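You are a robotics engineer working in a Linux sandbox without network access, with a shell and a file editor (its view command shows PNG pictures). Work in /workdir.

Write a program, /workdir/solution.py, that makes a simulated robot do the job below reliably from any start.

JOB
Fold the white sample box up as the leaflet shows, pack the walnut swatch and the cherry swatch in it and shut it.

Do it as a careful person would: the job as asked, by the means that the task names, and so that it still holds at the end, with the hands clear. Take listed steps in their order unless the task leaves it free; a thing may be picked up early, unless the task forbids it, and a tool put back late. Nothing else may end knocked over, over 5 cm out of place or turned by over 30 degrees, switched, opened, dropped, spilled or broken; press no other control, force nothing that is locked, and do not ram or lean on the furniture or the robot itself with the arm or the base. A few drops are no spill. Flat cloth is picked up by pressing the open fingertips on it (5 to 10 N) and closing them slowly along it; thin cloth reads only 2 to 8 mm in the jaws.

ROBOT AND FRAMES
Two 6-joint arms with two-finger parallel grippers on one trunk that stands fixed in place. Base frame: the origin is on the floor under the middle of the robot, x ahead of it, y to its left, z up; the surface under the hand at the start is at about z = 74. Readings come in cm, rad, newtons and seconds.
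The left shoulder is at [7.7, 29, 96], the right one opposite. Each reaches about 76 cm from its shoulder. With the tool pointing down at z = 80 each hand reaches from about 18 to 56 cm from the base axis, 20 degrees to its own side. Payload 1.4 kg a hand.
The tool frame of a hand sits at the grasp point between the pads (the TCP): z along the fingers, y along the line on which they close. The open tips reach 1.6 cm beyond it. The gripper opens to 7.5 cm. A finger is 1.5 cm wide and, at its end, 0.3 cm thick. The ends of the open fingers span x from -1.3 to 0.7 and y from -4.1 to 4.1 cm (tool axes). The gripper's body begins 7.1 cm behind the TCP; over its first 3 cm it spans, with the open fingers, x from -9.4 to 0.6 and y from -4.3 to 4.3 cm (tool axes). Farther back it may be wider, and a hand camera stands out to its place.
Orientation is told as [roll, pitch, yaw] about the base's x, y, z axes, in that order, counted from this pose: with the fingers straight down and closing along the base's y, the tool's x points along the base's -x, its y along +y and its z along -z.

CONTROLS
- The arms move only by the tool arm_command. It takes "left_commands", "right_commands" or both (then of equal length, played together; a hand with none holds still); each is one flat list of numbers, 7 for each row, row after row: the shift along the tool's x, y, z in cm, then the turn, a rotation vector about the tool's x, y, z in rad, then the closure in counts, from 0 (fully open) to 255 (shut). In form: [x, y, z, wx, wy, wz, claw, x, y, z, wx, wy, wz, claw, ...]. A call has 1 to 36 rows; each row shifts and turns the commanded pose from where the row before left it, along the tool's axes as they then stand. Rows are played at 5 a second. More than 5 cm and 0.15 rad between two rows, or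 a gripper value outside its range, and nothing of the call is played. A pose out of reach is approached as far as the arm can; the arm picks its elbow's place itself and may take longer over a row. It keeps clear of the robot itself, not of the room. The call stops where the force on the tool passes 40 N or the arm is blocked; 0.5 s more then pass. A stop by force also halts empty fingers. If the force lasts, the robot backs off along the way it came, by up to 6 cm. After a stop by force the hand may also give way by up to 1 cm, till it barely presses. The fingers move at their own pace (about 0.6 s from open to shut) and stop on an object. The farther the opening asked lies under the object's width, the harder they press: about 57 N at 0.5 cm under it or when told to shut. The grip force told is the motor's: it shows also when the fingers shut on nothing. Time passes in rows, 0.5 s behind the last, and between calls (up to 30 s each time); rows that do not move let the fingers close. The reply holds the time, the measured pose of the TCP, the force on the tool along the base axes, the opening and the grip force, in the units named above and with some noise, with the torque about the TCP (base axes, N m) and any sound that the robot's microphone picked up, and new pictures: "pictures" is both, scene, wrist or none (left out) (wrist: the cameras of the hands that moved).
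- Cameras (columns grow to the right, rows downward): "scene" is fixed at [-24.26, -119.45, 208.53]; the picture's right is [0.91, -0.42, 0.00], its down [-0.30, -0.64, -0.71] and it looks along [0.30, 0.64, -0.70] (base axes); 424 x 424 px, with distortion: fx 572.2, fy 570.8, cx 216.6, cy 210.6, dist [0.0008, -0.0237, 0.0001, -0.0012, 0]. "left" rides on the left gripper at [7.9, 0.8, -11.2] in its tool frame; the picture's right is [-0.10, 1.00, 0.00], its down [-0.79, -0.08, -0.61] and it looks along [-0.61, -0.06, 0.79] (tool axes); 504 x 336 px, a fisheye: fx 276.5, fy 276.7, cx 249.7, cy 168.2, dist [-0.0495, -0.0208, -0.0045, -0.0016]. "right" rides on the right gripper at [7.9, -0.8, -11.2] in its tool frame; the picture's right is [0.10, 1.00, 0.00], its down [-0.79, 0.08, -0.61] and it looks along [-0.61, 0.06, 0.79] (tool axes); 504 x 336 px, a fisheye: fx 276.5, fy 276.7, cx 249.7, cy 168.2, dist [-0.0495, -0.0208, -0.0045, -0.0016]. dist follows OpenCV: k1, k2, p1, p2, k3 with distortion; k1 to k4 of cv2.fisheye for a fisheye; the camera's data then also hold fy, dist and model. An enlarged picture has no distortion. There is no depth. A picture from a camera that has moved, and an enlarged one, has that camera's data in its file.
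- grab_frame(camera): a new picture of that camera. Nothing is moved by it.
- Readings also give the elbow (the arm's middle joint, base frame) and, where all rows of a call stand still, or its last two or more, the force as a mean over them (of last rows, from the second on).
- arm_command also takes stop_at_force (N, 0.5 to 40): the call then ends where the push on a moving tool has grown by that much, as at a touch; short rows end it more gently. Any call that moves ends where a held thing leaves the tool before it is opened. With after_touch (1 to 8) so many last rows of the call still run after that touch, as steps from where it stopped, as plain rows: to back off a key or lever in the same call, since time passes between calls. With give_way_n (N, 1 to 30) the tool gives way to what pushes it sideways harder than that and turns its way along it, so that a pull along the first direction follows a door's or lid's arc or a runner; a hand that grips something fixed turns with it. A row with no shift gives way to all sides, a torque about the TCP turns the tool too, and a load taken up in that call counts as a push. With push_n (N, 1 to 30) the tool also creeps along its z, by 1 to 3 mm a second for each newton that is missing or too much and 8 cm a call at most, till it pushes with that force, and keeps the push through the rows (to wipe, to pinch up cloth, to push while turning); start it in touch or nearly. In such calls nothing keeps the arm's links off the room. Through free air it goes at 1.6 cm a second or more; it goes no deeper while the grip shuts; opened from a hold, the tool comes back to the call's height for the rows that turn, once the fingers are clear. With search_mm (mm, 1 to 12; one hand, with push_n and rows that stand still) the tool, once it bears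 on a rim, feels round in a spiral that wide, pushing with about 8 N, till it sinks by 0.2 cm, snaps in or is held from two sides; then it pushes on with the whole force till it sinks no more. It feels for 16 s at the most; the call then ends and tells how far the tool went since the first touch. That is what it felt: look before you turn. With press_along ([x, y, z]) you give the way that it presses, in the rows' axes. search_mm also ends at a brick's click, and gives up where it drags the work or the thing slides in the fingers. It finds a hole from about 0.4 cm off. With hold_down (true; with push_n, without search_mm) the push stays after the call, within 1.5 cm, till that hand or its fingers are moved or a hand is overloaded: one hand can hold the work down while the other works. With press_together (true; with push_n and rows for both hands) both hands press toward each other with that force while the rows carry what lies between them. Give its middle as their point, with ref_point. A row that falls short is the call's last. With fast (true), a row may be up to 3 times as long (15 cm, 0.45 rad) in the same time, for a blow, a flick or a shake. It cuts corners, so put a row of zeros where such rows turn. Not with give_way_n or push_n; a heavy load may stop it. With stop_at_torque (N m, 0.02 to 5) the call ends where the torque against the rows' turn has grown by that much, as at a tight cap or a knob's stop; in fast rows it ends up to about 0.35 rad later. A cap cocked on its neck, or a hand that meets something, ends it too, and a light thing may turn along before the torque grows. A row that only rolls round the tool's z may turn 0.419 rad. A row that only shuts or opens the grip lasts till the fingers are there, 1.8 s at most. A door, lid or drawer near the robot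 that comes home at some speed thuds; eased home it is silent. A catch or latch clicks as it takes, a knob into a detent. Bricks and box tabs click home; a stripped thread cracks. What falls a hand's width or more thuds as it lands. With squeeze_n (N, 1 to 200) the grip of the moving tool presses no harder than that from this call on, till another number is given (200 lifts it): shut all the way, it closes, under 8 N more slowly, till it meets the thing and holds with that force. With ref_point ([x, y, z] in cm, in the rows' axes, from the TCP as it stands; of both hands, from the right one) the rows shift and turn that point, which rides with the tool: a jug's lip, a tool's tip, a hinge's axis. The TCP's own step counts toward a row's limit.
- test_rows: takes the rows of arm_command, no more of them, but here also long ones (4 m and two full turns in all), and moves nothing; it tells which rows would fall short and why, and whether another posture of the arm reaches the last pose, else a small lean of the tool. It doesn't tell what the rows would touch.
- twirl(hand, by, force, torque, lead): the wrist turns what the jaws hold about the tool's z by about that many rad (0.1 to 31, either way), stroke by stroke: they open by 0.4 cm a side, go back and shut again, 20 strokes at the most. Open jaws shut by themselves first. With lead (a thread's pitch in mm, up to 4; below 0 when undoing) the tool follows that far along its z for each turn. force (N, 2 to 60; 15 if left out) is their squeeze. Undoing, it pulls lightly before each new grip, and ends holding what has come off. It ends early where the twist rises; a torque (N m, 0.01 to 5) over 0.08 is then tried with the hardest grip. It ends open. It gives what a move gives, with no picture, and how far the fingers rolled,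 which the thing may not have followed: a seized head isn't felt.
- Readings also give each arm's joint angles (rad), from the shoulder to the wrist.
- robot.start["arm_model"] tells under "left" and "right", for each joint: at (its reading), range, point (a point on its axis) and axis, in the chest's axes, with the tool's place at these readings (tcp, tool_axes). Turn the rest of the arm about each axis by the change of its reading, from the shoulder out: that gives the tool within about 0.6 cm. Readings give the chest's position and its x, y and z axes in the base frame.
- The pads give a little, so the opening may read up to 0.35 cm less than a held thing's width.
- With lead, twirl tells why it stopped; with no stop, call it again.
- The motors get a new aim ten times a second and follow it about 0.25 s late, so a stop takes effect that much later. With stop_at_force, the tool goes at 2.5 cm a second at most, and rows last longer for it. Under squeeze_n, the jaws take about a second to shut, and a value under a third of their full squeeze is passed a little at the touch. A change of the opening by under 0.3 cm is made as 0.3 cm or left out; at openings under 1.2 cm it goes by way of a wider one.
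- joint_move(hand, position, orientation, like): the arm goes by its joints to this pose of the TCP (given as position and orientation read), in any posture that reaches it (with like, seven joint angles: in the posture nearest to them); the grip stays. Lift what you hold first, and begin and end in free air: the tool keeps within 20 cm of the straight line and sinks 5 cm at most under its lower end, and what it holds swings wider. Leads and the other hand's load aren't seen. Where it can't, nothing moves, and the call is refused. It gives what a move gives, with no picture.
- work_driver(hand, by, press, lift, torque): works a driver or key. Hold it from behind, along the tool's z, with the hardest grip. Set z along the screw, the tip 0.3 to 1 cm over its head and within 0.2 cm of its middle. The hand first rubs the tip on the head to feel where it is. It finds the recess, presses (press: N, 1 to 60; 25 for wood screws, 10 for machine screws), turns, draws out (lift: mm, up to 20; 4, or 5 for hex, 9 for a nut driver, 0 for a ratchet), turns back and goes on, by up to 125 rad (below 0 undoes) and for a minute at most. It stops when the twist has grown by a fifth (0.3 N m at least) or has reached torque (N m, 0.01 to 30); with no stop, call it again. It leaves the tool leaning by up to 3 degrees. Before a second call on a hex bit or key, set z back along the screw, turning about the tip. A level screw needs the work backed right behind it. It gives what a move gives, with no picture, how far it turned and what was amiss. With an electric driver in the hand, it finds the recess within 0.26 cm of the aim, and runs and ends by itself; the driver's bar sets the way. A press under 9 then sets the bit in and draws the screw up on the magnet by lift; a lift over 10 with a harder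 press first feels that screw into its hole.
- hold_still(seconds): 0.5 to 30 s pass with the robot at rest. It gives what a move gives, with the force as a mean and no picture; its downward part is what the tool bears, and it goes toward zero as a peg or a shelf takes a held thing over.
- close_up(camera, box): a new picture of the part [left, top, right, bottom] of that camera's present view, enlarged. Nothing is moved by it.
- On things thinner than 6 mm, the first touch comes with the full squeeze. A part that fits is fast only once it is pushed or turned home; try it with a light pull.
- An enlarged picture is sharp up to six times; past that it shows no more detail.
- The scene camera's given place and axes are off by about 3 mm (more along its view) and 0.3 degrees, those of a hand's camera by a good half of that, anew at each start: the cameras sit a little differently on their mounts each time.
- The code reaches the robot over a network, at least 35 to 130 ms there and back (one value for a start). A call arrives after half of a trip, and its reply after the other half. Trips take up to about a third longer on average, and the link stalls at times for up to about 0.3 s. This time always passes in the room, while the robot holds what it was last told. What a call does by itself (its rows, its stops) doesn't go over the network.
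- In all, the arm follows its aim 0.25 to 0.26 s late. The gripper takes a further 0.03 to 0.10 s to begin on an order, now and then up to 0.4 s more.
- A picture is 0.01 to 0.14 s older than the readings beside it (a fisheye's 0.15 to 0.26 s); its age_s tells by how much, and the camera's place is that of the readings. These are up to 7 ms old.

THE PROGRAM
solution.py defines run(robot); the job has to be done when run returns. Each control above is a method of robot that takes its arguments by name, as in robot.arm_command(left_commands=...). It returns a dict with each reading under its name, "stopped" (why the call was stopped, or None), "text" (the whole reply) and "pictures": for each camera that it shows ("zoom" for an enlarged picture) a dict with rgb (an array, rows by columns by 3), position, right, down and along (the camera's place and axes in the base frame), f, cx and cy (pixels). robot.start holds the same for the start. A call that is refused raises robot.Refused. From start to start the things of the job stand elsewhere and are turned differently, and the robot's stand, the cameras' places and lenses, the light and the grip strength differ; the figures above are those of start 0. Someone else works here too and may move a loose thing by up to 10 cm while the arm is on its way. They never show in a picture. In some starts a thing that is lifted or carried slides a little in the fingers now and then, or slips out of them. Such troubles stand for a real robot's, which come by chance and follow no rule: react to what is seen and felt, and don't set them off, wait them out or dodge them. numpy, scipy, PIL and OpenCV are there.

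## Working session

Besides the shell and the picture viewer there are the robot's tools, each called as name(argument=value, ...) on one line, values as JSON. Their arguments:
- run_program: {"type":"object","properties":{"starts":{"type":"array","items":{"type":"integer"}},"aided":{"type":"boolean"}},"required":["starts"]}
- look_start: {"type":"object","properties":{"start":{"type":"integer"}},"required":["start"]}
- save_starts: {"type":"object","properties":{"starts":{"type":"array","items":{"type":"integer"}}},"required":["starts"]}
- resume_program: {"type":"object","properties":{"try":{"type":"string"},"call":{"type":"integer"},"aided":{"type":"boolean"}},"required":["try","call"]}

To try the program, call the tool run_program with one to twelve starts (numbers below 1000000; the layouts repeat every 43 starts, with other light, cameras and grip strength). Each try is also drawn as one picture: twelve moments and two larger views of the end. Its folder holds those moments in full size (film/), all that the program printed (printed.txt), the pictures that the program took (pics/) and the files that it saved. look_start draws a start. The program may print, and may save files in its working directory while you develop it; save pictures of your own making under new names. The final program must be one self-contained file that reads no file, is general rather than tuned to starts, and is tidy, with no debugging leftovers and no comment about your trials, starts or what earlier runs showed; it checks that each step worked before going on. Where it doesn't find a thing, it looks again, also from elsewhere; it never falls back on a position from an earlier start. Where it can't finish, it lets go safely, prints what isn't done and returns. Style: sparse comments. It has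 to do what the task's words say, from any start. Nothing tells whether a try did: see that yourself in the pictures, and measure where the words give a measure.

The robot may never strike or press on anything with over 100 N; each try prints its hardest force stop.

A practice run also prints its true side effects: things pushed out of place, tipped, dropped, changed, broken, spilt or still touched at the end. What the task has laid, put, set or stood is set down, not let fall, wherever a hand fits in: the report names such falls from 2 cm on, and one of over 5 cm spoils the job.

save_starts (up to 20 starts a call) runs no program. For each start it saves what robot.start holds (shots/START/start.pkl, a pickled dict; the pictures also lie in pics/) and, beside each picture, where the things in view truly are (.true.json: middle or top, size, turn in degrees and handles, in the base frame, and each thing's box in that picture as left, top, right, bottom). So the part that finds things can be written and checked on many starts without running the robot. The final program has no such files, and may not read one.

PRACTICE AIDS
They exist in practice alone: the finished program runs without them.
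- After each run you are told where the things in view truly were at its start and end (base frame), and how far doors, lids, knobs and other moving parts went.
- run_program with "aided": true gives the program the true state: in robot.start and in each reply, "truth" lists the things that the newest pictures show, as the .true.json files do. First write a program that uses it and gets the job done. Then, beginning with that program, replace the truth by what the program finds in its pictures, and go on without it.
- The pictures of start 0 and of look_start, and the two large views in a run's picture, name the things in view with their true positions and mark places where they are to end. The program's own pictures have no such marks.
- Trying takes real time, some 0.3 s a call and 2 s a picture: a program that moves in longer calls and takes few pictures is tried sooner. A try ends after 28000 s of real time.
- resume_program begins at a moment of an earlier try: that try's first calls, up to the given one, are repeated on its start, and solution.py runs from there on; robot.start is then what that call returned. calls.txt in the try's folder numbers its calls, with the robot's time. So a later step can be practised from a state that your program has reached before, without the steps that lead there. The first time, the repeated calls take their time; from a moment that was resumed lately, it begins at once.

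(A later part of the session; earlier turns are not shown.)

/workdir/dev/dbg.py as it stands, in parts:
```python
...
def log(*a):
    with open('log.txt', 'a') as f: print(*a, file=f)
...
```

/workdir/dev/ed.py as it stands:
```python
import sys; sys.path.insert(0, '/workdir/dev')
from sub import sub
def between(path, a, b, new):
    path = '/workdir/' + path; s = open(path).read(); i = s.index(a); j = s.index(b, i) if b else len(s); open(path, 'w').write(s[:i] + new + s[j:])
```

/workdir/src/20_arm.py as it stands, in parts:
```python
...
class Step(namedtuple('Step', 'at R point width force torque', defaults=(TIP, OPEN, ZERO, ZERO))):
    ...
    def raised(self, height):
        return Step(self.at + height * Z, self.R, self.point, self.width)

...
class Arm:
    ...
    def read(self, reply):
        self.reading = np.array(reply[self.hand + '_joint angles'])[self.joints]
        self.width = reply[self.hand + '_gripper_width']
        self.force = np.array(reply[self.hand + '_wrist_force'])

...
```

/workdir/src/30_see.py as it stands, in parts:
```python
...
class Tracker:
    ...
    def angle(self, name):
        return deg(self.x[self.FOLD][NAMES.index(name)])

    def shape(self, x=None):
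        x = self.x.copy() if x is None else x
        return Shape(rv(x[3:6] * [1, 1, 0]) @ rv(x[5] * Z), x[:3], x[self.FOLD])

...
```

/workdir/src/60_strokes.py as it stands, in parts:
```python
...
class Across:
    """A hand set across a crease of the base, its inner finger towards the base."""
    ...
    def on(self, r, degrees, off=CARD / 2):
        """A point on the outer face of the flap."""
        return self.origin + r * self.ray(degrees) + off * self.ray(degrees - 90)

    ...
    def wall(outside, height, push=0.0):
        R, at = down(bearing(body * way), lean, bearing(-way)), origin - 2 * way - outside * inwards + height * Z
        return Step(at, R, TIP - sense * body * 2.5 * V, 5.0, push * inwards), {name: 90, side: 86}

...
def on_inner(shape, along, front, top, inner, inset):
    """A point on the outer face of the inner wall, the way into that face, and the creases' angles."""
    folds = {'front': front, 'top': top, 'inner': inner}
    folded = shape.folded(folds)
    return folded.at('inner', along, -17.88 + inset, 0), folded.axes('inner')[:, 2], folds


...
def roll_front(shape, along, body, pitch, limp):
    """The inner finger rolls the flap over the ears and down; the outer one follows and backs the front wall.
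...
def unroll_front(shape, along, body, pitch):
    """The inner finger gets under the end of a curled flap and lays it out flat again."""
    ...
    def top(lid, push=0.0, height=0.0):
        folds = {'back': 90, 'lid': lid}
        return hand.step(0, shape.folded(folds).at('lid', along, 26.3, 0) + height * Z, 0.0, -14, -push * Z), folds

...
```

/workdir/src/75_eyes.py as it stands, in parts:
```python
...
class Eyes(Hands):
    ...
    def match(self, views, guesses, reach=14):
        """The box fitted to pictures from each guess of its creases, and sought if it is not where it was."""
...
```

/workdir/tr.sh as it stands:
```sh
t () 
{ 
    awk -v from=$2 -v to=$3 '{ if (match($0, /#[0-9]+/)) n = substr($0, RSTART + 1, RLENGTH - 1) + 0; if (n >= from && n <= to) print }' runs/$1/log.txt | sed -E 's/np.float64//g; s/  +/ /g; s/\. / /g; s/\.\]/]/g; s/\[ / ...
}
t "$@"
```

```bash
cd /workdir && cat > dev/sides.py <<'EOF'
import sys,re,glob
for d in sorted(sum((glob.glob('/workdir/runs/'+p) for p in sys.argv[1:]),[])):
    try: L=open(d+'/log.txt').read().splitlines()
    except OSError: continue
    st={}; out=d.split('/')[-1][:3]+'_'+d.split('start')[-1]+':'; act=None
    for l in L:
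        l0=l.split('| est')[0]
        m=re.match(r'#\d+ ([A-Z_]+) ([a-z ]+):',l)
        if m: act=(m.group(1),m.group(2))
        if re.match(r'#\d+ =',l):
            st.update({k:int(v) for k,v in re.findall(r'(\w+)=(-?\d+)',l0)})
            if act and act[0]=='ROLL_OVER': break
            if act and act[0] in('TURN_EAR','CARRY_OVER'):
                nm=''.join(w[0] for w in act[1].split())
                out+=' %s %d,%d'%(nm,st.get('FS',0),st.get('NS',0))
                if nm=='fw': out+=' top %d'%st.get('top',0)
            act=None
    print(out)
EOF
python3 - '076_*' '077_*' < dev/sides.py; bash tr.sh 077_start44 0 394 170 | grep -A16 "CARRY_OVER front" | tail -18
```

```text
076_39: ns 0,88 fs 86,87 fbe 86,87 nfe 86,88 nbe 86,87 ffe 86,87 fw 85,86 top 29
076_43:
076_46: fs 90,0 ns 90,87 nbe 90,86 ffe 91,86 fbe 91,86 nfe 91,88 fw 88,88 top 33
076_48: fs 86,0 ns 86,90 nfe 86,86 nbe 85,90 fbe 86,90 ffe 87,90 fw 87,90 top 43
076_54: fs 85,0 ns 84,91 nbe 84,87 fbe 85,87 ffe 86,87 nfe 85,90 nfe 85,91 nfe 85,92 fw 85,91 top 32
076_57: fs 88,0 ns 88,90 fbe 88,90 nfe 88,88 nbe 88,91 ffe 89,91 fw 89,90 top 47
076_62: fs 84,0 ns 83,90 nfe 83,90 nbe 83,91 fbe 85,91 ffe 85,91 fw 84,89 top 30
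076_64: fs 89,0 ns 88,16 ns 88,91 nfe 88,89 nbe 88,91 fbe 90,91 ffe 90,91 fw 86,91 top 35
076_67: ns 0,91 fs 89,90 nbe 89,89 ffe 89,89 fbe 90,89 nfe 89,88 fw 89,88 top 0 fw 89,85 top 30
076_71: fs 90,0 ns 90,91 nfe 90,89 nbe 90,92 fbe 91,92 ffe 91,91 fw 88,90 top 37
076_73: fs 88,0 ns 88,91 nbe 88,91 fbe 88,91 nfe 88,91 ffe 89,91 fw 88,90 top 38
076_81: fs 19,0 fs 87,0 ns 83,87 fbe 87,87 ffe 88,87 nfe 87,87 nbe 87,86 fw 86,86 top 34
077_44: fs 86,0 ns 85,16 ns 85,87 fbe 86,87 nfe 86,85 nbe 86,86 ffe 86,86 fw 83,83 top 28
077_45: ns 0,17 ns 0,91 fs 16,90 fs 87,90 nbe 86,88 ffe 87,88 fbe 87,88 nfe 87,92 fw 87,92 top 35
077_47: fs 87,0 ns 86,86 fbe 87,86 nfe 87,85 nbe 87,86 ffe 88,86 fw 88,86 top 41
077_49: fs 89,0 ns 89,86 nbe 89,86 ffe 89,86 fbe 90,86 nfe 90,87 fw 89,87 top 36
077_50: ns 0,90 fs 82,90 nbe 82,90 fbe 83,90 ffe 83,90 nfe 83,91 fw 83,90 top 30
077_51: fs 88,0 ns 88,91 nbe 88,90 ffe 89,90 fbe 89,90 nfe 89,92 fw 86,85 top 31
077_53: fs 88,0 ns 87,86 fbe 88,86 nfe 88,86 nbe 88,87 ffe 89,87 fw 89,87 top 40
077_55: fs 88,0 ns 88,86 nfe 88,86 nbe 85,85 fbe 89,85 ffe 89,85 fw 89,85 top 33
077_56: fs 91,0 ns 90,86 fbe 91,86 nfe 91,85 ffe 92,85 nbe 91,86 fw 90,86 top 32
077_58: fs 88,0 ns 87,91 nbe 87,89 nfe 87,90 nfe 87,92 ffe 89,92 fbe 89,92 fw 85,91 top 31
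077_59: fs 86,0 ns 86,92 nbe 86,90 ffe 86,90 fbe 87,90 nfe 86,92 fw 87,88 top 37
077_86: fs 90,0 ns 89,86 fbe 90,86 nfe 90,87 nbe 90,86 ffe 91,86 fw 86,86 top 33
#367 CARRY_OVER front wall: right (0, -1, 14) merit 1.50 help (('base', 0, 5.5), 25, 0.0, 315, 35, -90)
 #369 look l 222/18 err(-0.3 0.2 1) 
 #370 l at [-0.1 5.3 0.7] lag [0.2 -0.1 0.3] F [0 -1 -0] ff [0 0 0] w0.0 back=0 FS=86 (40.8, 9.8, 0.0)
 #373 look r 239/54 err(-0.1 0.1 1) 
 #374 r at [-0.1 -18.6 0.3] lag [0.1 0 -0.3] F [0 1 -1] ff [0 0 0] w4.5 (40.8, 9.8, 0.0)
 #375 r at [-0.4 -18.7 -0.3] lag [0.4 0.1 0.3] F [0 0 -0] ff [0 0 0] w4.5 (40.8, 9.8, 0.0)
 #376 r at [0 -18.6 -0.1] lag [0 0.1 0.1] F [0 -1 2] ff [0 0 0] w4.5 (40.8, 9.8, 0.0)
 #378 r at [0.3 -16.3 3 ] lag [-0.3 -0.2 -0.5] F [0 3 1] ff [0 3 1] w4.5 inner=23 top=8 front=10 (40.8, 9.9, 0.0)
 #379 r at [0.4 -15.6 4.2] lag [-0.4 -0.2 -0.2] F [0 3 1] ff [0 3 1] w4.5 inner=26 top=10 front=15 (40.8, 9.9, 0.0)
 #380 r at [0.3 -14.1 6 ] lag [-0.3 -0.3 -0.2] F [0 2 2] ff [0 2 1] w4.5 front=30 (40.8, 9.9, 0.0)
 #381 r at [0.5 -12.3 7.4] lag [-0.5 0.1 -0.4] F [0 4 -4] ff [0 3 -1] w4.5 front=43 (40.8, 9.9, 0.0)
 #382 r at [0.3 -9.7 7.5] lag [-0.3 0.1 0 ] F [0 3 -3] ff [0 2 -1] w4.5 NFE=85 NS=84 front=63 FS=84 FFE=85 (40.8, 9.9, 0.0)
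 #383 r at [-0.1 -7.3 6.9] lag [0.1 0.1 0.2] F [0 3 -3] ff [0 2 -2] w4.5 NFE=89 inner=20 top=6 front=86 FFE=89 (40.8, 9.9, 0.0)
 #384 r at [-0.1 -6.1 6.4] lag [0.1 0.1 0.1] F [0 6 -7] ff [0 5 -5] w4.5 NFE=120 NS=83 inner=28 top=15 front=93 FS=83 FFE=118 (40.8, 9.9, 0.0)
 #385 r at [-0.2 -5.3 5.7] lag [0.2 -0.1 -0.2] F [1 4 -9] ff [0 3 -7] w4.5 inner=31 top=38 FFE=120 (40.8, 9.9, 0.0)
 #386 r at [-0.1 -5.1 5.2] lag [0.1 -0.3 -0.6] F [2 2 -12] ff [0 0 -7] w4.4 NFE=111 inner=30 top=56 FFE=112 (40.8, 9.9, 0.0)
 #387 r at [0 -5.3 5.2] lag [0 -0.1 -0.6] F [1 2 -12] ff [0 0 -7] w4.4 (40.8, 9.9, 0.0)
```

```bash
cd /workdir && cat src/40_cell.py; ls runs/077_start50; sed -n 355,362p runs/077_start50/calls.txt | cut -c1-400
```

```text
# Moving and looking

TABLE = 74.0
WIDE, NARROW = [20, 0, 484, 335], [90, 0, 410, 20]  # parts of a hand camera's picture


class Cell:
    """The robot with what it knows of the table."""

    def __init__(self, robot):
        self.robot, self.reply = robot, robot.start
        self.arms = {hand: Arm(robot.start, hand) for hand in HANDS}
        self.box = Tracker(TABLE)
        self.things, self.swatches, self.contents, self.top, self.view = {}, [], {}, None, None
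        self.clicks, self.doubts = 0, []
        self.random = np.random.default_rng(0)

    @property
    def table(self):
        return self.box.x[2]

    def inland(self, points):
        """How far points lie within the table's edges; under the robot these cannot be seen."""
        start, _, _, out = self.top
        return (dot(start, out) - np.maximum(points[..., :2], [20, -np.inf]) @ out.T).min(-1)

    def shapes(self):
        """The box as it is believed to be, and as it may be instead."""
        shape = self.box.shape()
        return [shape] + [other for other in map(shape.folded, self.doubts) if other.differs(shape)]

    def other(self, arm):
        return self.arms['right' if arm.hand == 'left' else 'left']

    def take(self, reply):
        self.reply = reply
        self.clicks += sum(line.count('click') for line in reply['text'].splitlines() if line.startswith('heard'))
        for arm in self.arms.values():
            arm.read(reply)

    def rows(self, arm, path, pace):
        """Rows, with the aim after each, for a path of (joint angles, opening or None)."""
        rows, aim, (p, R), claw = [], arm.aim, arm.aim_pose, arm.claw
        for goal, width in path:
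            goal, start, first = goal - arm.offset, aim, claw
            last = claw if width is None else 255 * np.clip(1 - width / OPEN, 0, 1)
            ends = [arm.fk(start + f * (goal - start))[:2] for f in np.linspace(0, 1, 5)]
            length = max(max(norm(b[0] - a[0]) / pace, norm(rvec(a[1].T @ b[1])) / min(0.13, pace / 20))
                         for a, b in zip(ends, ends[1:]))
            n = max(1, int(np.ceil(4 * length)))
            for f in np.arange(1, n + 1) / n:
                aim, claw = start + f * (goal - start), first + f * (last - first)
                to, To = arm.fk(aim)[:2]
                rows.append(([*R.T @ (to - p), *rvec(R.T @ To), round(claw)], aim, (to, To)))
                p, R = to, To
        return rows

    def play(self, paths, pace=4.0, wait=0, touch=False, **options):
        """Move the arms along their paths together; False if the robot stopped on the way. They go on if card has
        only slipped from between the fingers, and once more, slowly, if a touch that was meant came too hard."""
        rows = {arm: self.rows(arm, path, pace) for arm, path in paths.items()}
        n = max(map(len, rows.values())) + wait
        for r in rows.values():
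            r += [([0] * 6 + r[-1][0][6:], *r[-1][1:])] * (n - len(r))
        for i in range(0, n, 36):
            commands = {a.hand + '_commands': [float(x) for row in r[i:i + 36] for x in row[0]] for a, r in rows.items()}
            self.take(self.robot.arm_command(**commands, **options))
            for arm, r in rows.items():
                row, arm.aim, arm.aim_pose = r[i:i + 36][-1]
                arm.claw = row[6]
            if self.reply['stopped'] or 'out of reach' in self.reply['text']:
                stop = re.search(r'row (\d+).*(left the tool|passed its limit)', self.reply['text'])
                holds = {arm: [(arm.aim + arm.offset, None)] for arm in self.arms.values() if arm.holding and arm not in rows}
                for arm in self.arms.values() if self.reply['stopped'] else rows:
                    arm.aim, arm.aim_pose, arm.adrift = arm.reading, read_pose(self.reply, arm.hand), True
                slipped = stop and stop[2] == 'left the tool'
                if not (slipped or stop and touch) or any(len(arm.load) for arm in rows):
                    return False
                if holds and not self.play(holds, pace=1.2, touch=True):
                    return False
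                rest = {arm: [(aim + arm.offset, OPEN * (1 - row[6] / 255)) for row, aim, _ in r[i + int(stop[1]) - 1:]]
                        for arm, r in rows.items()}
                return self.play(rest, pace if slipped else 1, touch=touch and slipped, **options)
        return True

    def move(self, paths, **options):
        if not self.play(paths, **options):
            raise Trouble('an arm was stopped')

    def resume(self, arm):
        """After a stop the commanded pose is not known exactly; a joint move in free air sets it anew."""
        p, R = arm.aim_pose
        if arm.adrift or norm(p - read_pose(self.reply, arm.hand)[0]) > 3:
            angles = Rotation.from_matrix(R @ down()).as_euler('xyz')
            with suppress(self.robot.Refused):
                self.take(self.robot.joint_move(hand=arm.hand, position=p.tolist(), orientation=angles.tolist(),
                                                like=list(self.reply[arm.hand + '_joint angles'])))
                arm.adrift = False

    def grip(self, arm, width, wait=2, **options):
        self.move({arm: [(arm.aim + arm.offset, width)]}, wait=wait, **options)

    def room(self, arm, q, width=None, other=None):
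        """Clearance of an arm from the robot itself and from the things that stay where they are."""
        balls = arm.balls(q, width)
        gaps = [own_gap(balls), *(block_gap(balls, *block) for block in self.things.values())]
        return np.min(gaps + ([] if other is None else [ball_gap(balls, other)]), 0) - 0.5

    def other_balls(self, arm):
        other = self.other(arm)
        return np.vstack([other.balls(other.q), other.balls(other.aim + other.offset)])

    def route(self, arm, goal, width, caution):
        """A path in joint space whose clearance grows away from its ends by caution cm a rad, or None."""
        shapes, other, start = self.shapes(), self.other_balls(arm), arm.aim + arm.offset

        def gap(q):
            balls = np.vstack([arm.balls(q, w) for w in {round(arm.width), round(width)}])
            return min(self.room(arm, q, max(width, arm.width), other) + 1, *(shape.gap(balls) for shape in shapes),
                       (balls[:, 2] - balls[:, 3]).min() - self.table)

        ends = [(q, gap(q) - 0.2, min(arm.margin(q) - 0.001, 0.05)) for q in (start, goal)]

        def slack(q):
            if arm.margin(q) < min(m for _, _, m in ends):
                return -1
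            return gap(q) - min(2.0, *(g + caution * norm(q - end) for end, g, _ in ends))

        def free(a, b):
            length, gone = norm((b - a) * [55, 55, 45, 28, 24, 12]) + 1e-6, 0
            while gone < length:
                s = slack(a + (b - a) * gone / length)
                if s < 0:
                    return False
                gone += max(0.7, s + 0.7)
            return slack(b) >= 0

        def raised(q, height):
            p, R = arm.fk(q)[:2]
            return arm.ik(p + height * Z, R)

        if free(start, goal):
            return [goal]
        trees = [[(start, None)], [(goal, None)]]
        seeds = [(k, raised(q, h)) for h in (4, 8, 14) for k, q in enumerate((start, goal))]
        for i in range(250):
            k, q = seeds[i] if i < len(seeds) else (i % 2, None)
            if q is None:
                q = start + self.random.random() * (goal - start) + self.random.normal(0, 0.15 + i / 600, 6)
            near = min(trees[k], key=lambda n: norm(n[0] - q))
            if not free(near[0], q):
                continue
            trees[k].append((q, near))
            across = min(trees[1 - k], key=lambda n: norm(n[0] - q))
            if free(q, across[0]):
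                halves = [[], []]
                for half, node in ((halves[k], trees[k][-1]), (halves[1 - k], across)):
                    while node:
                        half.append(node[0])
                        node = node[1]
                path, short = halves[0][::-1] + halves[1], []
                while len(path) > 1:
                    j = next(j for j in range(len(path) - 1, 0, -1) if j == 1 or free(path[0], path[j]))
                    path = path[j:]
                    short.append(path[0])
                return short
        return None

    def travel(self, arm, goal, width=None, wait=1):
        for caution in (4, 1.5, 0):
            if path := self.route(arm, goal, arm.width if width is None else width, caution):
                break
        else:
            raise Trouble(f'no free way for the {arm.hand} arm')
        self.move({arm: [(q, width) for q in path]}, wait=wait)
        self.resume(arm)
        arm.sag = 0

    def snap(self, arm, box=WIDE):
        other = self.other(arm)
        picture = self.robot.close_up(camera=arm.hand, box=box)['pictures']['zoom']
        view = View(picture, other.balls(other.q)[len(HAND):])
        p, R = read_pose(self.reply, arm.hand)
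        view.arm, view.q, view.mount = arm, arm.q - arm.offset, (R.T @ (view.eye - p), R.T @ view.M)
        self.box.place(view, self.box.x)
        return view

    def adopt(self, box):
        self.box = box
        for swatch, place in self.contents.items():
            swatch.pose = box.pose + turn(Z, box.pose[2]) @ place
            self.things[swatch] = swatch.block
        for arm in self.arms.values():
            own = box.x[box.own(arm)]
            arm.offset = own[:6] + own[6:12]


calls.txt
film
film.png
log.txt
looks.pkl
pics
printed.txt
solution.py
st
355 568.6 s arm_command
356 569.5 s arm_command
357 570.8 s arm_command
358 572.3 s arm_command
359 574.1 s arm_command
360 575.9 s arm_command
361 577.7 s arm_command
362 579.4 s arm_command
```

```bash
cd /workdir && python3 - '071_start19' '075_start11' '075_start38' '075_start3' '06*' '072*' '074*' < dev/rolls.py | cut -c1-100 | head -40; bash tr.sh 071_start19 389 470 150 | head -60; diff old/src_v11/60_strokes.py src/60_strokes.py | head -80
```

```text
064_11 47/37/15 S83,88: 42/16 56/21 72/28 80/30 84/30 => 50/51/15
064_11 50/51/15 S83,88: 51/15 51/15 51/15 51/15 53/15 59/18 51/16 => 43/19/11
064_4 47/35/19 S87,82: 65/36 74/38 74/39 85/42 96/54 96/52 94/47 => 51/52/61
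064_4 51/52/61 S87,83: 52/62 52/62 52/60 59/60 67/54 74/50 76/50 => 16/54/62
064_4 16/54/62 S87,81: 57/65 66/74 71/78 71/78 83/95 85/100 85/97 => 16/54/62
066_11 47/37/15 S83,88: 69/28 80/30 82/30 93/32 98/42 98/44 98/44 => 90/79/100
067_1 46/34/18 S86,86: 72/33 74/34 78/34 85/37 98/44 98/47 98/47 => 90/79/100
067_11 44/40/16 S88,84: 82/28 82/30 82/35 76/50 69/73 69/73 69/72 => 52/45/63
067_11 52/45/63 S88,83: 45/63 45/63 35/91 12/115 21/112 36/101 36/101 => 51/23/74
067_11 51/23/74 S88,82: 23/74 23/74 37/92 37/94 37/114 40/116 40/109 => 14/32/38
067_11 20/33/47 S88,83: 46/73 61/91 67/99 33/47 33/47 33/47 33/47 => 14/32/47
067_2 47/35/19 S86,90: 71/35 76/36 78/36 87/38 98/41 98/46 98/46 => 90/76/103
067_4 47/38/18 S88,88: 78/32 79/32 84/35 90/35 98/46 98/46 98/46 => 90/78/101
068_0 47/35/18 S86,87: 69/33 73/36 77/38 87/40 98/44 98/44 98/44 => 90/78/101
068_10 47/36/18 S88,87: 74/33 76/35 80/35 87/33 98/45 98/48 97/46 => 90/78/101
068_12 47/38/16 S88,86: 77/29 81/30 87/30 94/34 97/45 97/46 97/46 => 90/76/103
068_13 46/37/16 S87,86: 74/29 81/29 88/29 97/32 97/43 97/45 97/45 => 90/77/102
068_14 46/36/17 S87,86: 73/32 76/33 84/33 93/33 97/44 97/44 97/44 => 90/80/99
068_15 47/38/17 S86,88: 77/31 79/32 81/32 88/35 97/43 97/48 97/48 => 90/77/102
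068_17 47/13/45 S88,86: 24/82 26/88 27/90 27/101 20/118 22/117 22/114 => 50/13/77
068_17 50/13/77 S88,86: 13/77 13/77 17/106 4/120 14/120 19/117 19/117 => 51/13/78
068_17 51/13/78 S88,86: 13/78 13/78 13/87 13/86 14/102 13/77 13/77 => 16/13/67
068_17 27/14/68 S88,86: 14/68 14/68 14/106 12/110 12/111 12/111 12/111 => 43/10/68
068_17 43/10/68 S88,86: 17/88 21/113 24/132 14/71 14/71 14/71 14/71 => 30/14/71
068_5 47/37/18 S84,89: 70/32 76/33 81/33 92/35 98/42 98/44 98/44 => 90/77/102
068_6 47/36/17 S86,87: 75/30 79/31 81/31 92/31 98/41 98/46 98/46 => 90/76/103
068_7 46/35/19 S85,87: 68/34 73/37 77/37 94/35 98/42 98/44 96/49 => 90/76/102
068_8 47/32/19 S86,86: 68/36 70/36 73/38 83/40 98/49 96/44 96/44 => 90/76/103
071_19 49/37/14 S88,88: 79/27 83/28 86/28 81/40 97/46 97/52 97/52 => 52/52/63
071_19 52/52/63 S89,88: 52/63 52/63 54/77 54/84 63/84 63/88 60/86 => 90/75/104
075_11 50/30/15 S84,90: 36/16 47/22 65/30 76/32 85/32 94/32 98/47 => 52/56/26
075_11 52/56/26 S85,90: 56/26 56/26 32/84 0/116 3/119 44/104 44/104 => 52/31/67
075_11 52/31/67 S85,91: 31/67 31/67 31/94 6/120 41/100 41/100 41/101 => 52/31/69
075_11 52/31/69 S85,91: 31/69 31/69 43/87 46/94 48/96 48/99 48/99 => 52/31/69
075_11 52/31/69 S85,91: 31/69 31/69 27/97 7/121 43/102 42/104 42/104 => 52/31/70
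075_11 52/31/70 S85,91: 31/70 31/70 15/105 4/117 4/128 39/106 39/106 => 52/31/70
075_11 52/31/70 S85,92: 31/70 31/70 26/99 0/124 44/99 44/100 42/100 => 52/29/71
075_3 48/34/14 S88,92: 34/14 34/14 34/14 34/14 34/14 36/24 31/13 => 48/21/12
075_3 48/21/12 S88,92: 68/29 83/29 89/29 97/32 97/46 97/53 97/53 => 90/78/100
075_38 51/33/14 S85,86: 33/14 33/14 33/14 30/13 32/14 40/17 34/13 => 51/33/14
 #389 NARROW front [51 35 17] true [49 37 14] eye [-4 -16 28] 830/108 525/273* 525/288*
#389 = t=605 front=49 top=37 inner=14 FS=88 FFE=90 FBE=86 NS=88 NFE=90 NBE=89 (38.6, 2.1, 74.1, 2.0, 0) | est err(-0.1 -0.1 1) 
#389 ROLL_OVER front wall: right (0, -1, 0) merit 0.97 help (('base', 0, 5.5), 25, 0.0, 315, 35, -90)
 #391 look l 164/72 err(-0.2 -0.1 1) 
 #392 l at [-0.2 5.6 0.8] lag [0.3 -0.1 0.2] F [0 -1 -0] ff [0 0 0] w0.0 front=49 top=37 NFE=90 inner=14 FFE=90 (38.6, 2.1, 2.0)
 #395 look r 244/25 err(-0.0 -0.2 1) 
 #396 r at [-0.1 -12.2 7.6] lag [0.1 0 0.4] F [0 0 -0] ff [0 0 0] w6.0 (38.6, 2.1, 2.0)
 #397 r at [-0.2 -12.3 7.8] lag [0.2 0.1 0.1] F [0 -1 3] ff [0 0 0] w6.0 (38.6, 2.1, 2.0)
 #398 r at [0 -12.1 7.9] lag [0 -0.1 0 ] F [0 -1 2] ff [0 0 0] w6.0 (38.6, 2.1, 2.0)
 #399 r at [0.4 -7.7 8.4] lag [-0.4 -0.1 -0.5] F [0 1 -2] ff [0 1 -1] w6.0 front=63 top=44 (38.6, 2.1, 2.0)
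 #400 r at [0.3 -5 6.8] lag [-0.3 0 0 ] F [0 1 -3] ff [0 1 -3] w6.0 front=74 top=60 inner=20 (38.6, 2.1, 2.0)
 #401 r at [0.3 -4.6 4.9] lag [-0.3 0.5 0.3] F [-1 1 -5] ff [0 0 -5] w5.4 front=72 top=79 inner=27 (38.6, 2.1, 2.0)
 #402 r at [0.4 -4 4.2] lag [-0.4 -0.3 -0.2] F [-1 1 -6] ff [0 0 -5] w4.6 NS=91 front=79 top=83 NFE=97 inner=28 FS=91 FFE=98 (38.6, 2.1, 2.0)
 #403 r at [0.3 -4 3.7] lag [-0.3 -0.6 -0.5] F [0 1 -6] ff [0 1 -5] w4.2 NS=92 front=83 top=86 FFE=96 (38.6, 2.1, 2.0)
 #404 r at [0.3 -4.4 3.4] lag [-0.3 -0.8 -1 ] F [0 1 -7] ff [0 2 -4] w3.7 front=84 top=81 NFE=95 inner=40 FFE=90 (38.6, 2.1, 2.0)
 #405 r at [0.2 -7.8 1 ] lag [-0.2 -0.5 0.6] F [0 0 -8] ff [0 2 -9] w3.6 NS=90 front=90 top=97 NFE=90 inner=46 (38.6, 2.1, 2.0)
 #406 r at [0.2 -7.7 -0.1] lag [-0.2 -0.6 0.4] F [0 0 -9] ff [0 2 -12] w3.3 inner=52 (38.6, 2.1, 2.0)
 #407 r at [0.1 -7.8 0.2] lag [-0.1 -0.5 0.3] F [1 0 5] ff [0 2 0] w3.3 front=88 (38.6, 2.1, 2.0)
 #418 NARROW front [53 51 64] true [52 52 63] eye [-9 -6 27] 594/23 393/73* 485/158* 407/334*
#418 = t=645 front=52 top=52 inner=63 FS=89 FFE=89 FBE=86 NS=88 NFE=88 NBE=89 (38.6, 2.0, 74.1, 2.0, 0) | est err(-0.2 0.0 0) 
#418 ROLL_OVER front wall: right (0, -1, 0) merit 0.98 help (('base', 0, 5.5), 25, 0.0, 315, 35, -90)
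 #420 look l 147/27 err(-0.2 -0.1 1) 
 #421 l at [0.1 5.7 0.8] lag [-0.1 -0.1 0.2] F [0 -2 -3] ff [0 0 0] w0.0 NS=88 front=52 top=52 NFE=88 inner=63 FS=89 FFE=89 (38.6, 2.0, 2.0)
 #424 look r 188/29 err(-0.1 -0.1 0) 
 #425 r at [-0.5 -12.1 2.7] lag [0.5 -0.1 -0.1] F [0 0 -1] ff [0 0 0] w7.5 (38.6, 2.0, 2.0)
 #426 r at [0.3 -12 2.7] lag [-0.3 -0.1 0 ] F [0 0 -0] ff [0 0 0] w7.5 (38.6, 2.0, 2.0)
 #427 r at [-0.3 -12.2 2.3] lag [0.3 0 0.4] F [0 -1 2] ff [0 0 0] w7.5 (38.6, 2.0, 2.0)
 #428 r at [0.2 -12.2 2.8] lag [-0.2 0 -0.1] F [1 -1 3] ff [0 0 0] w7.5 (38.6, 2.0, 2.0)
 #429 r at [0.3 -10.1 3.4] lag [-0.3 -0.2 -0.6] F [0 1 -1] ff [0 1 1] w7.5 front=58 (38.6, 2.0, 2.0)
 #430 r at [0.4 -9.1 3.8] lag [-0.4 -0.4 -0.5] F [0 2 -2] ff [0 2 1] w7.5 front=72 (38.6, 2.0, 2.0)
 #431 r at [0.3 -8.6 3.9] lag [-0.3 -0.3 -0.4] F [0 3 -3] ff [0 3 1] w7.5 front=80 (38.6, 2.0, 2.0)
 #432 r at [0.3 -7.8 3.9] lag [-0.3 -0.4 -0.4] F [0 4 -4] ff [0 4 -0] w7.5 front=90 NFE=90 (38.6, 2.0, 2.0)
 #433 r at [0.1 -4.2 2.7] lag [-0.1 -0.4 0.5] F [0 0 -4] ff [0 1 -5] w4.2 NS=89 front=82 top=54 inner=77 (38.6, 2.0, 2.0)
 #434 r at [0.1 -4.6 2.3] lag [-0.1 -0.6 0.1] F [0 0 -3] ff [0 2 -4] w3.7 front=84 inner=84 (38.6, 2.0, 2.0)
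 #435 r at [0 -7.9 0.2] lag [0 -0.4 1.3] F [0 0 -3] ff [0 2 -9] w3.4 front=86 top=63 (38.6, 2.0, 2.0)
 #436 r at [0 -8.2 0 ] lag [0 -0.1 0.4] F [0 0 -8] ff [0 2 -12] w3.4 inner=88 (38.6, 2.0, 2.0)
 #437 r at [0 -7.9 0 ] lag [0 -0.4 0.4] F [1 0 5] ff [0 2 0] w3.4 top=60 inner=86 (38.6, 2.0, 2.0)
 !! #438 arm_command stopped in row 5 (right hand): the held thing left the tool; the commanded pose is now the measured one
 #451 NARROW front [89 79 100] true [90 75 104] eye [-9 -6 28] 461/19 419/169* 407/248* 404/354*
#451 = t=686 front=90 top=75 inner=104 FS=89 FFE=90 FBE=86 NS=89 NFE=90 NBE=89 (38.6, 2.0, 74.1, 2.0, 0) | est err(-0.1 -0.0 0) top=79/75 inner=100/10
#451 LOCK front wall: right (0, -1, 0) merit 1.50 help None
 #453 look r 240/12 err(-0.2 -0.1 0) top=79/75 inner=100/104
 #454 r at [0.1 -7.7 1.3] lag [-0.1 0 0.2] F [0 0 -3] ff [0 0 0] w3.5 front=90 top=75 inner=104 (38.6, 2.0, 2.0)
 #455 r at [-0.1 -7.9 1.1] lag [0.1 0.1 0.3] F [0 0 1] ff [0 0 0] w3.5 (38.6, 2.0, 2.0)
 #456 r at [0 -7.7 1.4] lag [0 -0.1 0 ] F [0 0 3] ff [0 0 0] w3.5 (38.6, 2.0, 2.0)
 #461 r at [0.3 -7.7 6.6] lag [-0.1 0 -0.8] F [0 0 -4] ff [0 0 0] w0.0 top=76 inner=102 (38.6, 1.8, 2.0)
 #462 r at [0.1 -7.8 5.6] lag [0 0.1 0.2] F [0 0 -3] ff [0 0 0] w0.0 (38.6, 1.8, 2.0)
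 #463 r at [0.2 -7.7 6.1] lag [-0.1 0 -0.3] F [0 0 -2] ff [0 0 0] w0.0 (38.6, 1.8, 2.0)
 #464 r at [-0.2 -7.9 5.4] lag [0.3 0.2 0.4] F [0 0 -1] ff [0 0 0] w0.0 (38.6, 1.8, 2.0)
 #465 r at [0 -7.8 4.8] lag [0.1 0.1 0.3] F [0 0 -5] ff [0 0 -5] w0.0 top=79 inner=100 (38.6, 1.8, 2.0)
 !! #466 arm_command heard: click, click
 #466 r at [0.1 -7.8 4.8] lag [0.1 0.1 0.3] F [0 0 -10] ff [0 0 -12] w0.0 top=81 inner=98 (38.6, 1.8, 2.0)
 #467 r at [0.2 -7.8 4.9] lag [0 0.1 0.2] F [0 0 -18] ff [0 0 -20] w0.0 (38.6, 1.8, 2.0)
 #468 r at [0.2 -7.8 4.9] lag [0 0.1 0.2] F [0 0 -26] ff [0 0 -28] w0.0 top=84 inner=95 (38.6, 1.8, 2.0)
156,160c156
< def curled(shape):
<     return shape.angle('top') + shape.angle('inner') > 96
< 
< 
< def roll_front(shape, along, body, pitch):
---
> def roll_front(shape, along, body, pitch, limp):
162c158
<     A flap that is curled already is first stood up by the outer finger."""
---
>     A flap that is limp from an earlier try is pushed next to its creases, or it would curl away."""
164c160
<     first = [shape.angle(name) for name in ('front', 'top', 'inner')]
---
>     first = np.array([shape.angle(name) for name in ('front', 'top', 'inner')])
166,168c162,165
<     def rolling(front, top, inner, push, off, width=6.0, lean=15, back=0.0):
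<         at, into, folds = on_inner(shape, along, front, top, inner, np.interp(front + top + inner, [110, 183], [2.2, 1.2]))
<         return hand.step(hand.INNER, at - off * into, width, -lean, push * into - back * hand.out), folds
---
>     def rolling(angles, push, off, width=6.0, lean=15, back=0.0):
>         at, into, folds = on_inner(shape, along, *angles, 3.1 if limp else np.interp(sum(angles), [110, 183], [2.2, 1.2]))
>         away = off * (hand.out if sum(angles) < 90 else -into)
>         return hand.step(hand.INNER, at + away, width, -lean, push * into - back * hand.out), folds
170,173c167,169
<     def standing(f, push, away=0.0):
<         front = first[0] + f * (92 - first[0])
<         at = hand.on(WALL, front) - np.clip(WALL * np.sin(rad(front)) - 0.4, 0.3, 1.3) * hand.ray(max(front, 65))
<         return hand.step(hand.OUTER, at + away * hand.out, OPEN, -25, push * hand.ray(front + 90)), {'front': front}
---
>     def backing(r, width, lean, press, push=2):
>         step = hand.step(hand.OUTER, hand.on(r, 90), width, -lean, -press * Z - push * hand.out)
>         return step, {'front': 90, 'top': 90, 'inner': 70}
175,176c171,175
<     if curled(shape):
<         steps = [standing(0, 0, 1.6), standing(0.1, 1), standing(0.4, 2.5), standing(0.7, 3), standing(1, 4)]
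---
>     if limp:
>         steps = [rolling(first, 0, 1.6 + 3.1 * max(np.cos(rad(sum(first))), 0), 4.0, 8)]
>         steps += [rolling(first + [f * (92 - first[0]), 6 + 10 * f, 10], 1.5 + 2 * f, 0.2, 4.0, 8, 1) for f in (0.12, 0.4, 0.7, 1)]
>         steps += [rolling((93, top, 52), push, 0, 3.3, 12) for top, push in ((60, 6), (80, 8), (94, 9))]
>         steps += [backing(2.8, 3.3, 8, 4, 4)]
178,184c177,181
<         steps = [rolling(*first, 0, 1.6), rolling(70, first[1] + 5, first[2] + 3, 1.5, 0.3), rolling(88, 48, 22, 3, 0.2),
<                  rolling(94, 60, 29, 5, 0.1, 5.5), rolling(93, 74, 33, 5.5, 0, 4.6, 15, 2)]
<     steps = [(steps[0][0].raised(3), steps[0][1]), *steps]
<     steps += [rolling(93, 86, 37, 6, 0, 4.2, 12, 5), rolling(93, 90, 50, 6, 0, 3.6, 8, 7)]
<     folds = {'front': 90, 'top': 90, 'inner': 70}
<     low = [hand.step(hand.OUTER, hand.on(r, 90), width, -lean, -press * Z - 2 * hand.out)
<            for r, width, lean, press in ((1.4, 3.5, 3, 9), (0.2, 3.3, 0, 12), (0.3, 3.3, 0, 0))]
---
>         steps = [rolling(first, 0, 1.6), rolling((70, *first[1:] + [5, 3]), 1.5, 0.3), rolling((88, 48, 22), 3, 0.2),
>                  rolling((94, 60, 29), 5, 0.1, 5.5), rolling((93, 74, 33), 5.5, 0, 4.6, 15, 2),
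>                  rolling((93, 86, 37), 6, 0, 4.2, 12, 5), rolling((93, 90, 50), 6, 0, 3.6, 8, 7)]
>     steps = [(steps[0][0].raised(5.5 if limp else 3), steps[0][1]), *steps]
>     steps += [backing(1.4, 3.5, 3, 9), backing(0.2, 3.3, 0, 12), backing(0.3, 3.3, 0, 0)]
186c183,194
<     return steps + [(step, folds) for step in (*low, shut, shut._replace(width=3.5), shut._replace(width=3.5).raised(6))]
---
>     return steps + [(step, steps[-1][1]) for step in (shut, shut._replace(width=3.5), shut._replace(width=3.5).raised(6))]
> 
> 
> def unroll_front(shape, along, body, pitch):
>     """The inner finger gets under the end of a curled flap and lays it out flat again."""
>     hand = Across(shape, 'front', along, body, pitch)
>     first = min(hand.out @ (shape.at('inner', along, -17.88) - hand.origin) - 1.7, 2)
>     return [(hand.step(hand.INNER, hand.origin + far * hand.out + height * Z, OPEN, 0, push * hand.ray(way)),
>              {} if far == first else {'front': 0, 'top': 0, 'inner': 0})
>             for far, height, push, way in ((first, 9, 0, 0), (first, 3.3, 0, 0), (0.65 * first + 1.6, 3.3, 1.5, 0),
>                                            (0.3 * first + 3.1, 3.3, 2.5, 0), (4.5, 3.2, 3, 0), (6.8, 2.7, 4, -25), (8.2, 1.6, 5, -55),
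>                                            (8.5, 0.2, 9, -90), (8.5, 0.2, 0, 0), (9, 3, 0, 0), (10, 6, 0, 0), (11, 9, 0, 0))]
```

```bash
cd /workdir && python3 - <<'EOF'
exec(open('/workdir/dev/ed.py').read())
between('src/60_strokes.py', 'def roll_front(', 'def unroll_front(', '''def roll_front(shape, along, body, pitch, limp):
    """The inner finger rolls the flap over the ears and down; the outer one follows and backs the front wall.
    A flap that is limp from an earlier try would curl away: the hand leans far over and presses on the wall's top."""
    hand = Across(shape, 'front', along, body, pitch)
    first = np.array([shape.angle(name) for name in ('front', 'top', 'inner')])

    def rolling(angles, push, off, width=6.0, lean=15, back=0.0):
        at, into, folds = on_inner(shape, along, *angles, 3.3 if limp else np.interp(sum(angles), [110, 183], [2.2, 1.2]))
        return hand.step(hand.INNER, at - off * into, width, -lean, push * into - back * hand.out), folds

    def backing(r, width, lean, press, push=2):
        step = hand.step(hand.OUTER, hand.on(r, 90), width, -lean, -press * Z - push * hand.out)
        return step, {'front': 90, 'top': 90, 'inner': 70}

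    if limp:
        steps = [rolling(first + [f * (90 - first[0]), 6 + 10 * f, 4 + 8 * f], 1.5 + 2 * f, 0.1, 2.3, 50) for f in (0.1, 0.3, 0.5, 0.7)]
        touch, folds = rolling(first, 0, 0, 2.3, 50)
        steps = [(touch._replace(at=touch.at + far * hand.out + high * Z), folds) for far, high in ((6, 3), (1.6, 0.5))] + steps
        steps += [backing(r, 2.3, 50, press, 4) for r, press in ((4, 2), (3.2, 7), (2.6, 14), (2.2, 20), (2, 24))]
        steps += [backing(2.6, 3.0, 30, 5, 4), backing(2.2, 3.4, 10, 6, 4)]
    else:
        steps = [rolling(first, 0, 1.6), rolling((70, *first[1:] + [5, 3]), 1.5, 0.3), rolling((88, 48, 22), 3, 0.2),
                 rolling((94, 60, 29), 5, 0.1, 5.5), rolling((93, 74, 33), 5.5, 0, 4.6, 15, 2),
                 rolling((93, 86, 37), 6, 0, 4.2, 12, 5), rolling((93, 90, 50), 6, 0, 3.6, 8, 7)]
        steps.insert(0, (steps[0][0].raised(3), steps[0][1]))
    steps += [backing(1.4, 3.5, 3, 9), backing(0.2, 3.3, 0, 12), backing(0.3, 3.3, 0, 0)]
    shut = hand.step(0, hand.on(0.75, 90, -0.4), 1.0)
    return steps + [(step, steps[-1][1]) for step in (shut, shut._replace(width=3.5), shut._replace(width=3.5).raised(6))]


''')
EOF
cat src/50_plan.py; sed -n 1,60p src/20_arm.py; cat mk.sh dev/res.py
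```

```text
# Planning

BARE, FAIR, GOOD, AMPLE = 0.1, 0.45, 1.1, 1.5  # merits of a plan, about its least clearance
OUTLINE = CORNERS + [42, 44, 49, 50, 53, 54, 55, 57]
FEET = [('base', u, v) for u in (-8, 8) for v in (-7, 7)] + [('lid', u, v) for u in (-6, 6) for v in (15, 25)]


def card_room(steps, shapes, touched):
    """Clearance of the hand from the table and from the raised panels; its fingers may meet the touched ones."""
    balls = hand_at(steps.tcp, steps.R, steps.width)
    room = (balls[..., 2] - balls[..., 3] - shapes[0].t[0, 2])[..., HAND[:, 2] < -2].min((1, 2)) * 2
    for k, shape in shapes.items():
        here, flat = balls[:, k % balls.shape[1]], shape.flat()
        room = np.minimum(room, np.minimum(shape.gap(here[:, ~FINGERS], flat),
                                           shape.gap(here[:, FINGERS], flat + list(touched)) + 0.5))
    return room


def apart(worker, helpers, firm):
    """Gap between a working arm and each helping one; a rough pass leaves the likeliest for a fine one."""
    rough = ball_gap(helpers[0][:, OUTLINE], worker[0, 1::3][:, OUTLINE].reshape(-1, 4))
    near, gaps = np.argsort(-np.minimum(rough - 1.5, firm) - 0.01 * rough)[:20], np.full(len(rough), -1.0)
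    gaps[near] = np.min([ball_gap(b[near], a[::-2].reshape(-1, 4)) for a, b in zip(worker, helpers)], 0) - 0.8
    return gaps


class Task:
    """The ways of doing one stroke. stroke(shape, *option) gives its steps and the creases' angles at each.

    The other hand does the helper's task meanwhile, and comes nearest at that task's step numbered nearest.
    """

    def __init__(self, shape, stroke, options, touched=(), liking=lambda *option: 0, helper=None, nearest=0):
        self.stroke, self.options, self.helper, self.nearest = stroke, list(options), helper, nearest
        strokes = [stroke(shape, *option) for option in self.options]
        shapes = {k: shape.folded(folds) for k, (_, folds) in enumerate(strokes[0]) if folds is not None}
        self.steps = Step(*(np.array([[step[i] for step, _ in s] for s in strokes], float) for i in range(6)))
        self.room = card_room(self.steps, shapes, touched)
        self.liking = np.array([liking(*option) for option in self.options], float)
        if helper:
            room = card_room(Step(*(a[:, :1] for a in helper.steps)), shapes, ())
            helper.room = np.minimum(helper.room, room)

    def way(self, shape, option):
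        return [step for step, _ in self.stroke(shape, *option)]


Plan = namedtuple('Plan', 'merit arm option help')


class Planner(Cell):

    def rate(self, arm, task, R=np.eye(3), t=ZERO):
        """The ways that this arm can take, their merits, and its balls as they stand and as they are commanded."""
        good = np.flatnonzero(task.room > 0)
        steps = Step(*(a[good] for a in task.steps)).moved(R, t)
        q, aim = arm.solve(steps)
        merit = np.minimum(task.room[good], 10 * np.minimum(arm.margin(q), arm.margin(aim)).min(1) - 0.3)
        good, q, aim, width, merit = (a[merit > 0] for a in (good, q, aim, steps.width, merit))
        (p, R), (to, To) = arm.fk(q)[:2], arm.fk(aim)[:2]
        twist = np.arccos(np.minimum((np.sum(R * To, (2, 3)) - 1) / 2, 1))
        strain = np.maximum(norm(to - p, axis=2) / 11.5, twist / 0.35)
        balls = np.stack([arm.balls(q, width), arm.balls(aim, width)])
        room = [8 * (1 - strain), own_gap(balls).min(0) - 0.5]
        room += [block_gap(balls[0], *block) - 0.3 for block in self.things.values()]
        return good, np.minimum(np.min(room, (0, 2), initial=AMPLE), merit), balls

    def plan(self, task, R=np.eye(3), t=ZERO, least=0, enough=np.inf):
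        """The best way to do a task, were the box first moved by (R, t)."""
        best, score, helper = Plan(-1, None, None, None), -np.inf, task.helper
        for arm in self.arms.values():
            good, merit, balls = self.rate(arm, task, R, t)
            if helper and merit.max(initial=0) > least:
                ways, firm, bodies = self.rate(self.other(arm), helper, R, t)
                if not len(ways):
                    continue
            for i in np.argsort(-worth(merit, task.liking[good]))[:16]:
                value, liking, option = merit[i], task.liking[good[i]], None
                if value > least and worth(value, liking) > score and helper:
                    both = np.minimum(firm, apart(balls[:, i], bodies[:, :, helper.nearest], firm))
                    j = np.argmax(worth(both, helper.liking[ways]))
                    value, option = min(value, both[j]), helper.options[ways[j]]
                if value > least and worth(value, liking) > score:
                    best, score = Plan(value, arm, task.options[good[i]], option), worth(value, liking)
                if best.merit > enough:
                    return best
        return best

    def stands(self, shape, R, t):
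        """Room that the box would have on the table, were it moved by (R, t)."""
        feet = np.array([shape.at(*foot) for foot in FEET if foot[0] in shape.flat()]) @ R.T + t
        rim = with_radii(shape.edge(RIM, 0 * RIM)[0] @ R.T + t, 0)
        blocks = [PLATFORM, TRUNK] + [block for thing, block in self.things.items() if thing not in self.contents]
        return min(self.inland(feet).min(), *(block_gap(rim, *block) for block in blocks))

    def ease(self, tasks, least, R=np.eye(3), t=ZERO, enough=GOOD):
        """The merit of the hardest of these tasks, or 0 if it is below least."""
        for task in tasks:
            enough = min(enough, self.plan(task, R, t, least, enough).merit)
            if enough < least:
                return 0
        return enough

    def sure_ease(self, tasks, least, centre, way, angle):
        """As ease, for a move of the box that may end a little off."""
        merit = self.ease(tasks, least, *motion(centre, way, angle))
        for x, y, slip in ((1, 1, -3.5), (1, -1, 3.5), (-1, 1, 3.5), (-1, -1, -3.5)):
            if merit > max(least, 0.35):
                merit = 0.35 + self.ease(tasks, max(least - 0.35, BARE), *motion(centre, way + [x, y, 0], angle + slip),
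                                         merit - 0.35)
        return merit * (merit > least)

    def course(self, way, angle):
        """Moves from where the box is, the last one given, between which it can be slid straight; None if there are none."""
        shape, goal = self.box.shape(), np.array([*way[:2], angle])
        least = min(self.stands(shape, np.eye(3), ZERO) - 0.3, 0.8)

        def free(a, b):
            return all(self.stands(shape, *motion(shape.t[0], move * [1, 1, 0], move[2])) > least
                       for move in np.linspace(a, b, 3 + int(norm((b - a) * [1, 1, 0.3]) / 3))[1:-1])

        if free(ZERO, goal):
            return [goal]
        for via in sorted(product((0, 0.5, 1), repeat=3), key=np.std):
            if free(via * goal, via * goal) and free(ZERO, via * goal) and free(via * goal, goal):
                return [via * goal, goal]

    def moves(self, notch, step, reach, room):
        """Shifts and turns that take the box to where it has room, with their costs, the smallest first."""
        shape, (*_, yaw) = self.box.shape(), self.box.pose
        turns = (np.arange(-45, 76, notch) - yaw + 180) % 360 - 180 if 'lid' in shape.flat() else [0]
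        moves = [(np.array([x, y, self.table]) - shape.t[0], angle)
                 for x, y, angle in product(np.arange(25., 50, step), np.arange(-reach, reach + 1, 4.), turns)]
        for cost, way, angle in sorted(((norm(w) / 25 + abs(a) / 50, w, a) for w, a in moves), key=lambda move: move[0]):
            if not settled(way, angle) and self.stands(shape, *motion(shape.t[0], way, angle)) > room:
                yield cost, way, angle

    def best_move(self, lines):
        """The name of a line of tasks and the course of a small move of the box that brings it well within reach,
        and other lines too if it can."""
        centre, bonus = self.box.shape().t[0], 0.5 * (len(lines) > 1)
        best, score, ease = (next(iter(lines)), []), -np.inf, 0
        for grid, name in product(((15, 2, 22, 1.5), (7.5, 1, 30, 0.6)), lines):
            for cost, way, angle in self.moves(*grid):
                if bonus - cost < score:
                    break
                merit = self.sure_ease(lines[name], max(BARE, GOOD + (score + cost - bonus) / 2.5), centre, way, angle)
                if merit and (course := self.course(way, angle)):
                    more = any(self.ease(lines[other], 0.7, *motion(centre, way, angle), 0.7) for other in lines if other != name)
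                    if (value := 2.5 * (merit - GOOD) - cost + bonus * more) > score:
                        best, score, ease = (name, course), value, merit
            if ease > FAIR:
                break
        return best


def settled(way, angle):
    return norm(way) < 1 and abs(angle) < 3.5


def worth(merit, liking):
    return merit + liking + 3 * np.minimum(merit - 0.6, 0)


def motion(centre, way, angle):
    R = turn(Z, angle)
    return R, centre + way - R @ centre


# The arms

SERVO = np.array([80, 80, 80, 10, 10, 10]) * 100.0  # N cm per rad
FLEX = rad([0.12, 0.05, 0.05, 0.3, 0.35, 0.5]) / 100  # rad per N cm
FRICTION = rad([0.2, 0.7, 0.45, 0.2, 0.35, 0.25])  # by which a moving joint trails its aim
PLATFORM = np.array([3.65, 0, 82.15]), np.array([13.65, 45, 4.35])  # middle and half size
TRUNK = np.array([-10, 0, 40]), np.array([15, 25, 40])
OPEN = 7.5
TIP = np.array([0.15, 0, 1.6])
WRIST = np.array([-4.4, 0, -16.62])
LINKS = np.r_[[3.8] * 3, np.repeat(np.linspace(4.4, 5.2, 6)[1:], 2), np.linspace(5.5, 4, 6)]  # radii, from the wrist on


def hand_balls():
    """Balls (x, y, z, r) that cover the shut hand in its tool frame, and the finger that each moves with."""
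    balls = []
    for s in (-1, 1):
        for t in np.linspace(0, 1, 6):
            balls.append((0.4 + 0.3 * t, s * (0.1 + 1.5 * t), 1.3 - 6.4 * t, 0.35 + 0.7 * t, s))
            balls.append((-0.2 - 6.7 * t, s * (0.1 + 1.8 * t), 1.3 - 5.9 * t, 0.35 + 0.8 * t, s))
    balls += [(x, y, -6.9, 1.1, 0) for x in (-9.2, -4.4, 0.4) for y in (-5.7, -1.9, 1.9, 5.7)]
    balls += [(-4.4, 0, z, 3.0, 0) for z in (-11, -14, -16.5)]
    balls += [(3.5, 0, -12.2, 1.2, 0), (6.3, 0, -12.2, 1.2, 0), (9.3, 0, -11.9, 2.3, 0)]
    return np.array(balls)


HAND = hand_balls()
FINGERS = HAND[:, 4] != 0
CORNERS = [0, 12, 24, 27, 32, 35, 36, 38, 41]
UPPER_ARM = len(HAND) + len(LINKS) - np.arange(1, 7)
ZERO = np.zeros(3)


class Step(namedtuple('Step', 'at R point width force torque', defaults=(TIP, OPEN, ZERO, ZERO))):
    """A point of the tool at a place, with the load that the hand exerts there; may hold arrays of them."""

    @property
    def tcp(self):
        return self.at - dot(self.R, self.point[..., None, :])

    def raised(self, height):
        return Step(self.at + height * Z, self.R, self.point, self.width)

    def moved(self, R, t):
        return Step(self.at @ R.T + t, R @ self.R, self.point, self.width, self.force @ R.T, self.torque @ R.T)


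def lowest(R):
    """The corner of the fingertip that meets the table first."""
    return TIP - 0.55 * np.clip(R[2, 0] * 10, -1, 1) * U


def with_radii(middles, radii):
    return np.concatenate([middles, np.broadcast_to(np.reshape(radii, (-1, 1)), middles.shape[:-1] + (1,))], -1)


def hand_at(p, R, width):
    local = HAND[:, :3] + np.multiply.outer(np.divide(width, 2), np.outer(HAND[:, 4], V))
    return with_radii(local @ np.swapaxes(R, -1, -2) + p[..., None, :], HAND[:, 3])

cat src/[0-8]*.py dev/dbg.py "$@" > solution.py
def run(robot):
    c, stages = find_state(robot); drive(c, *stages)
```

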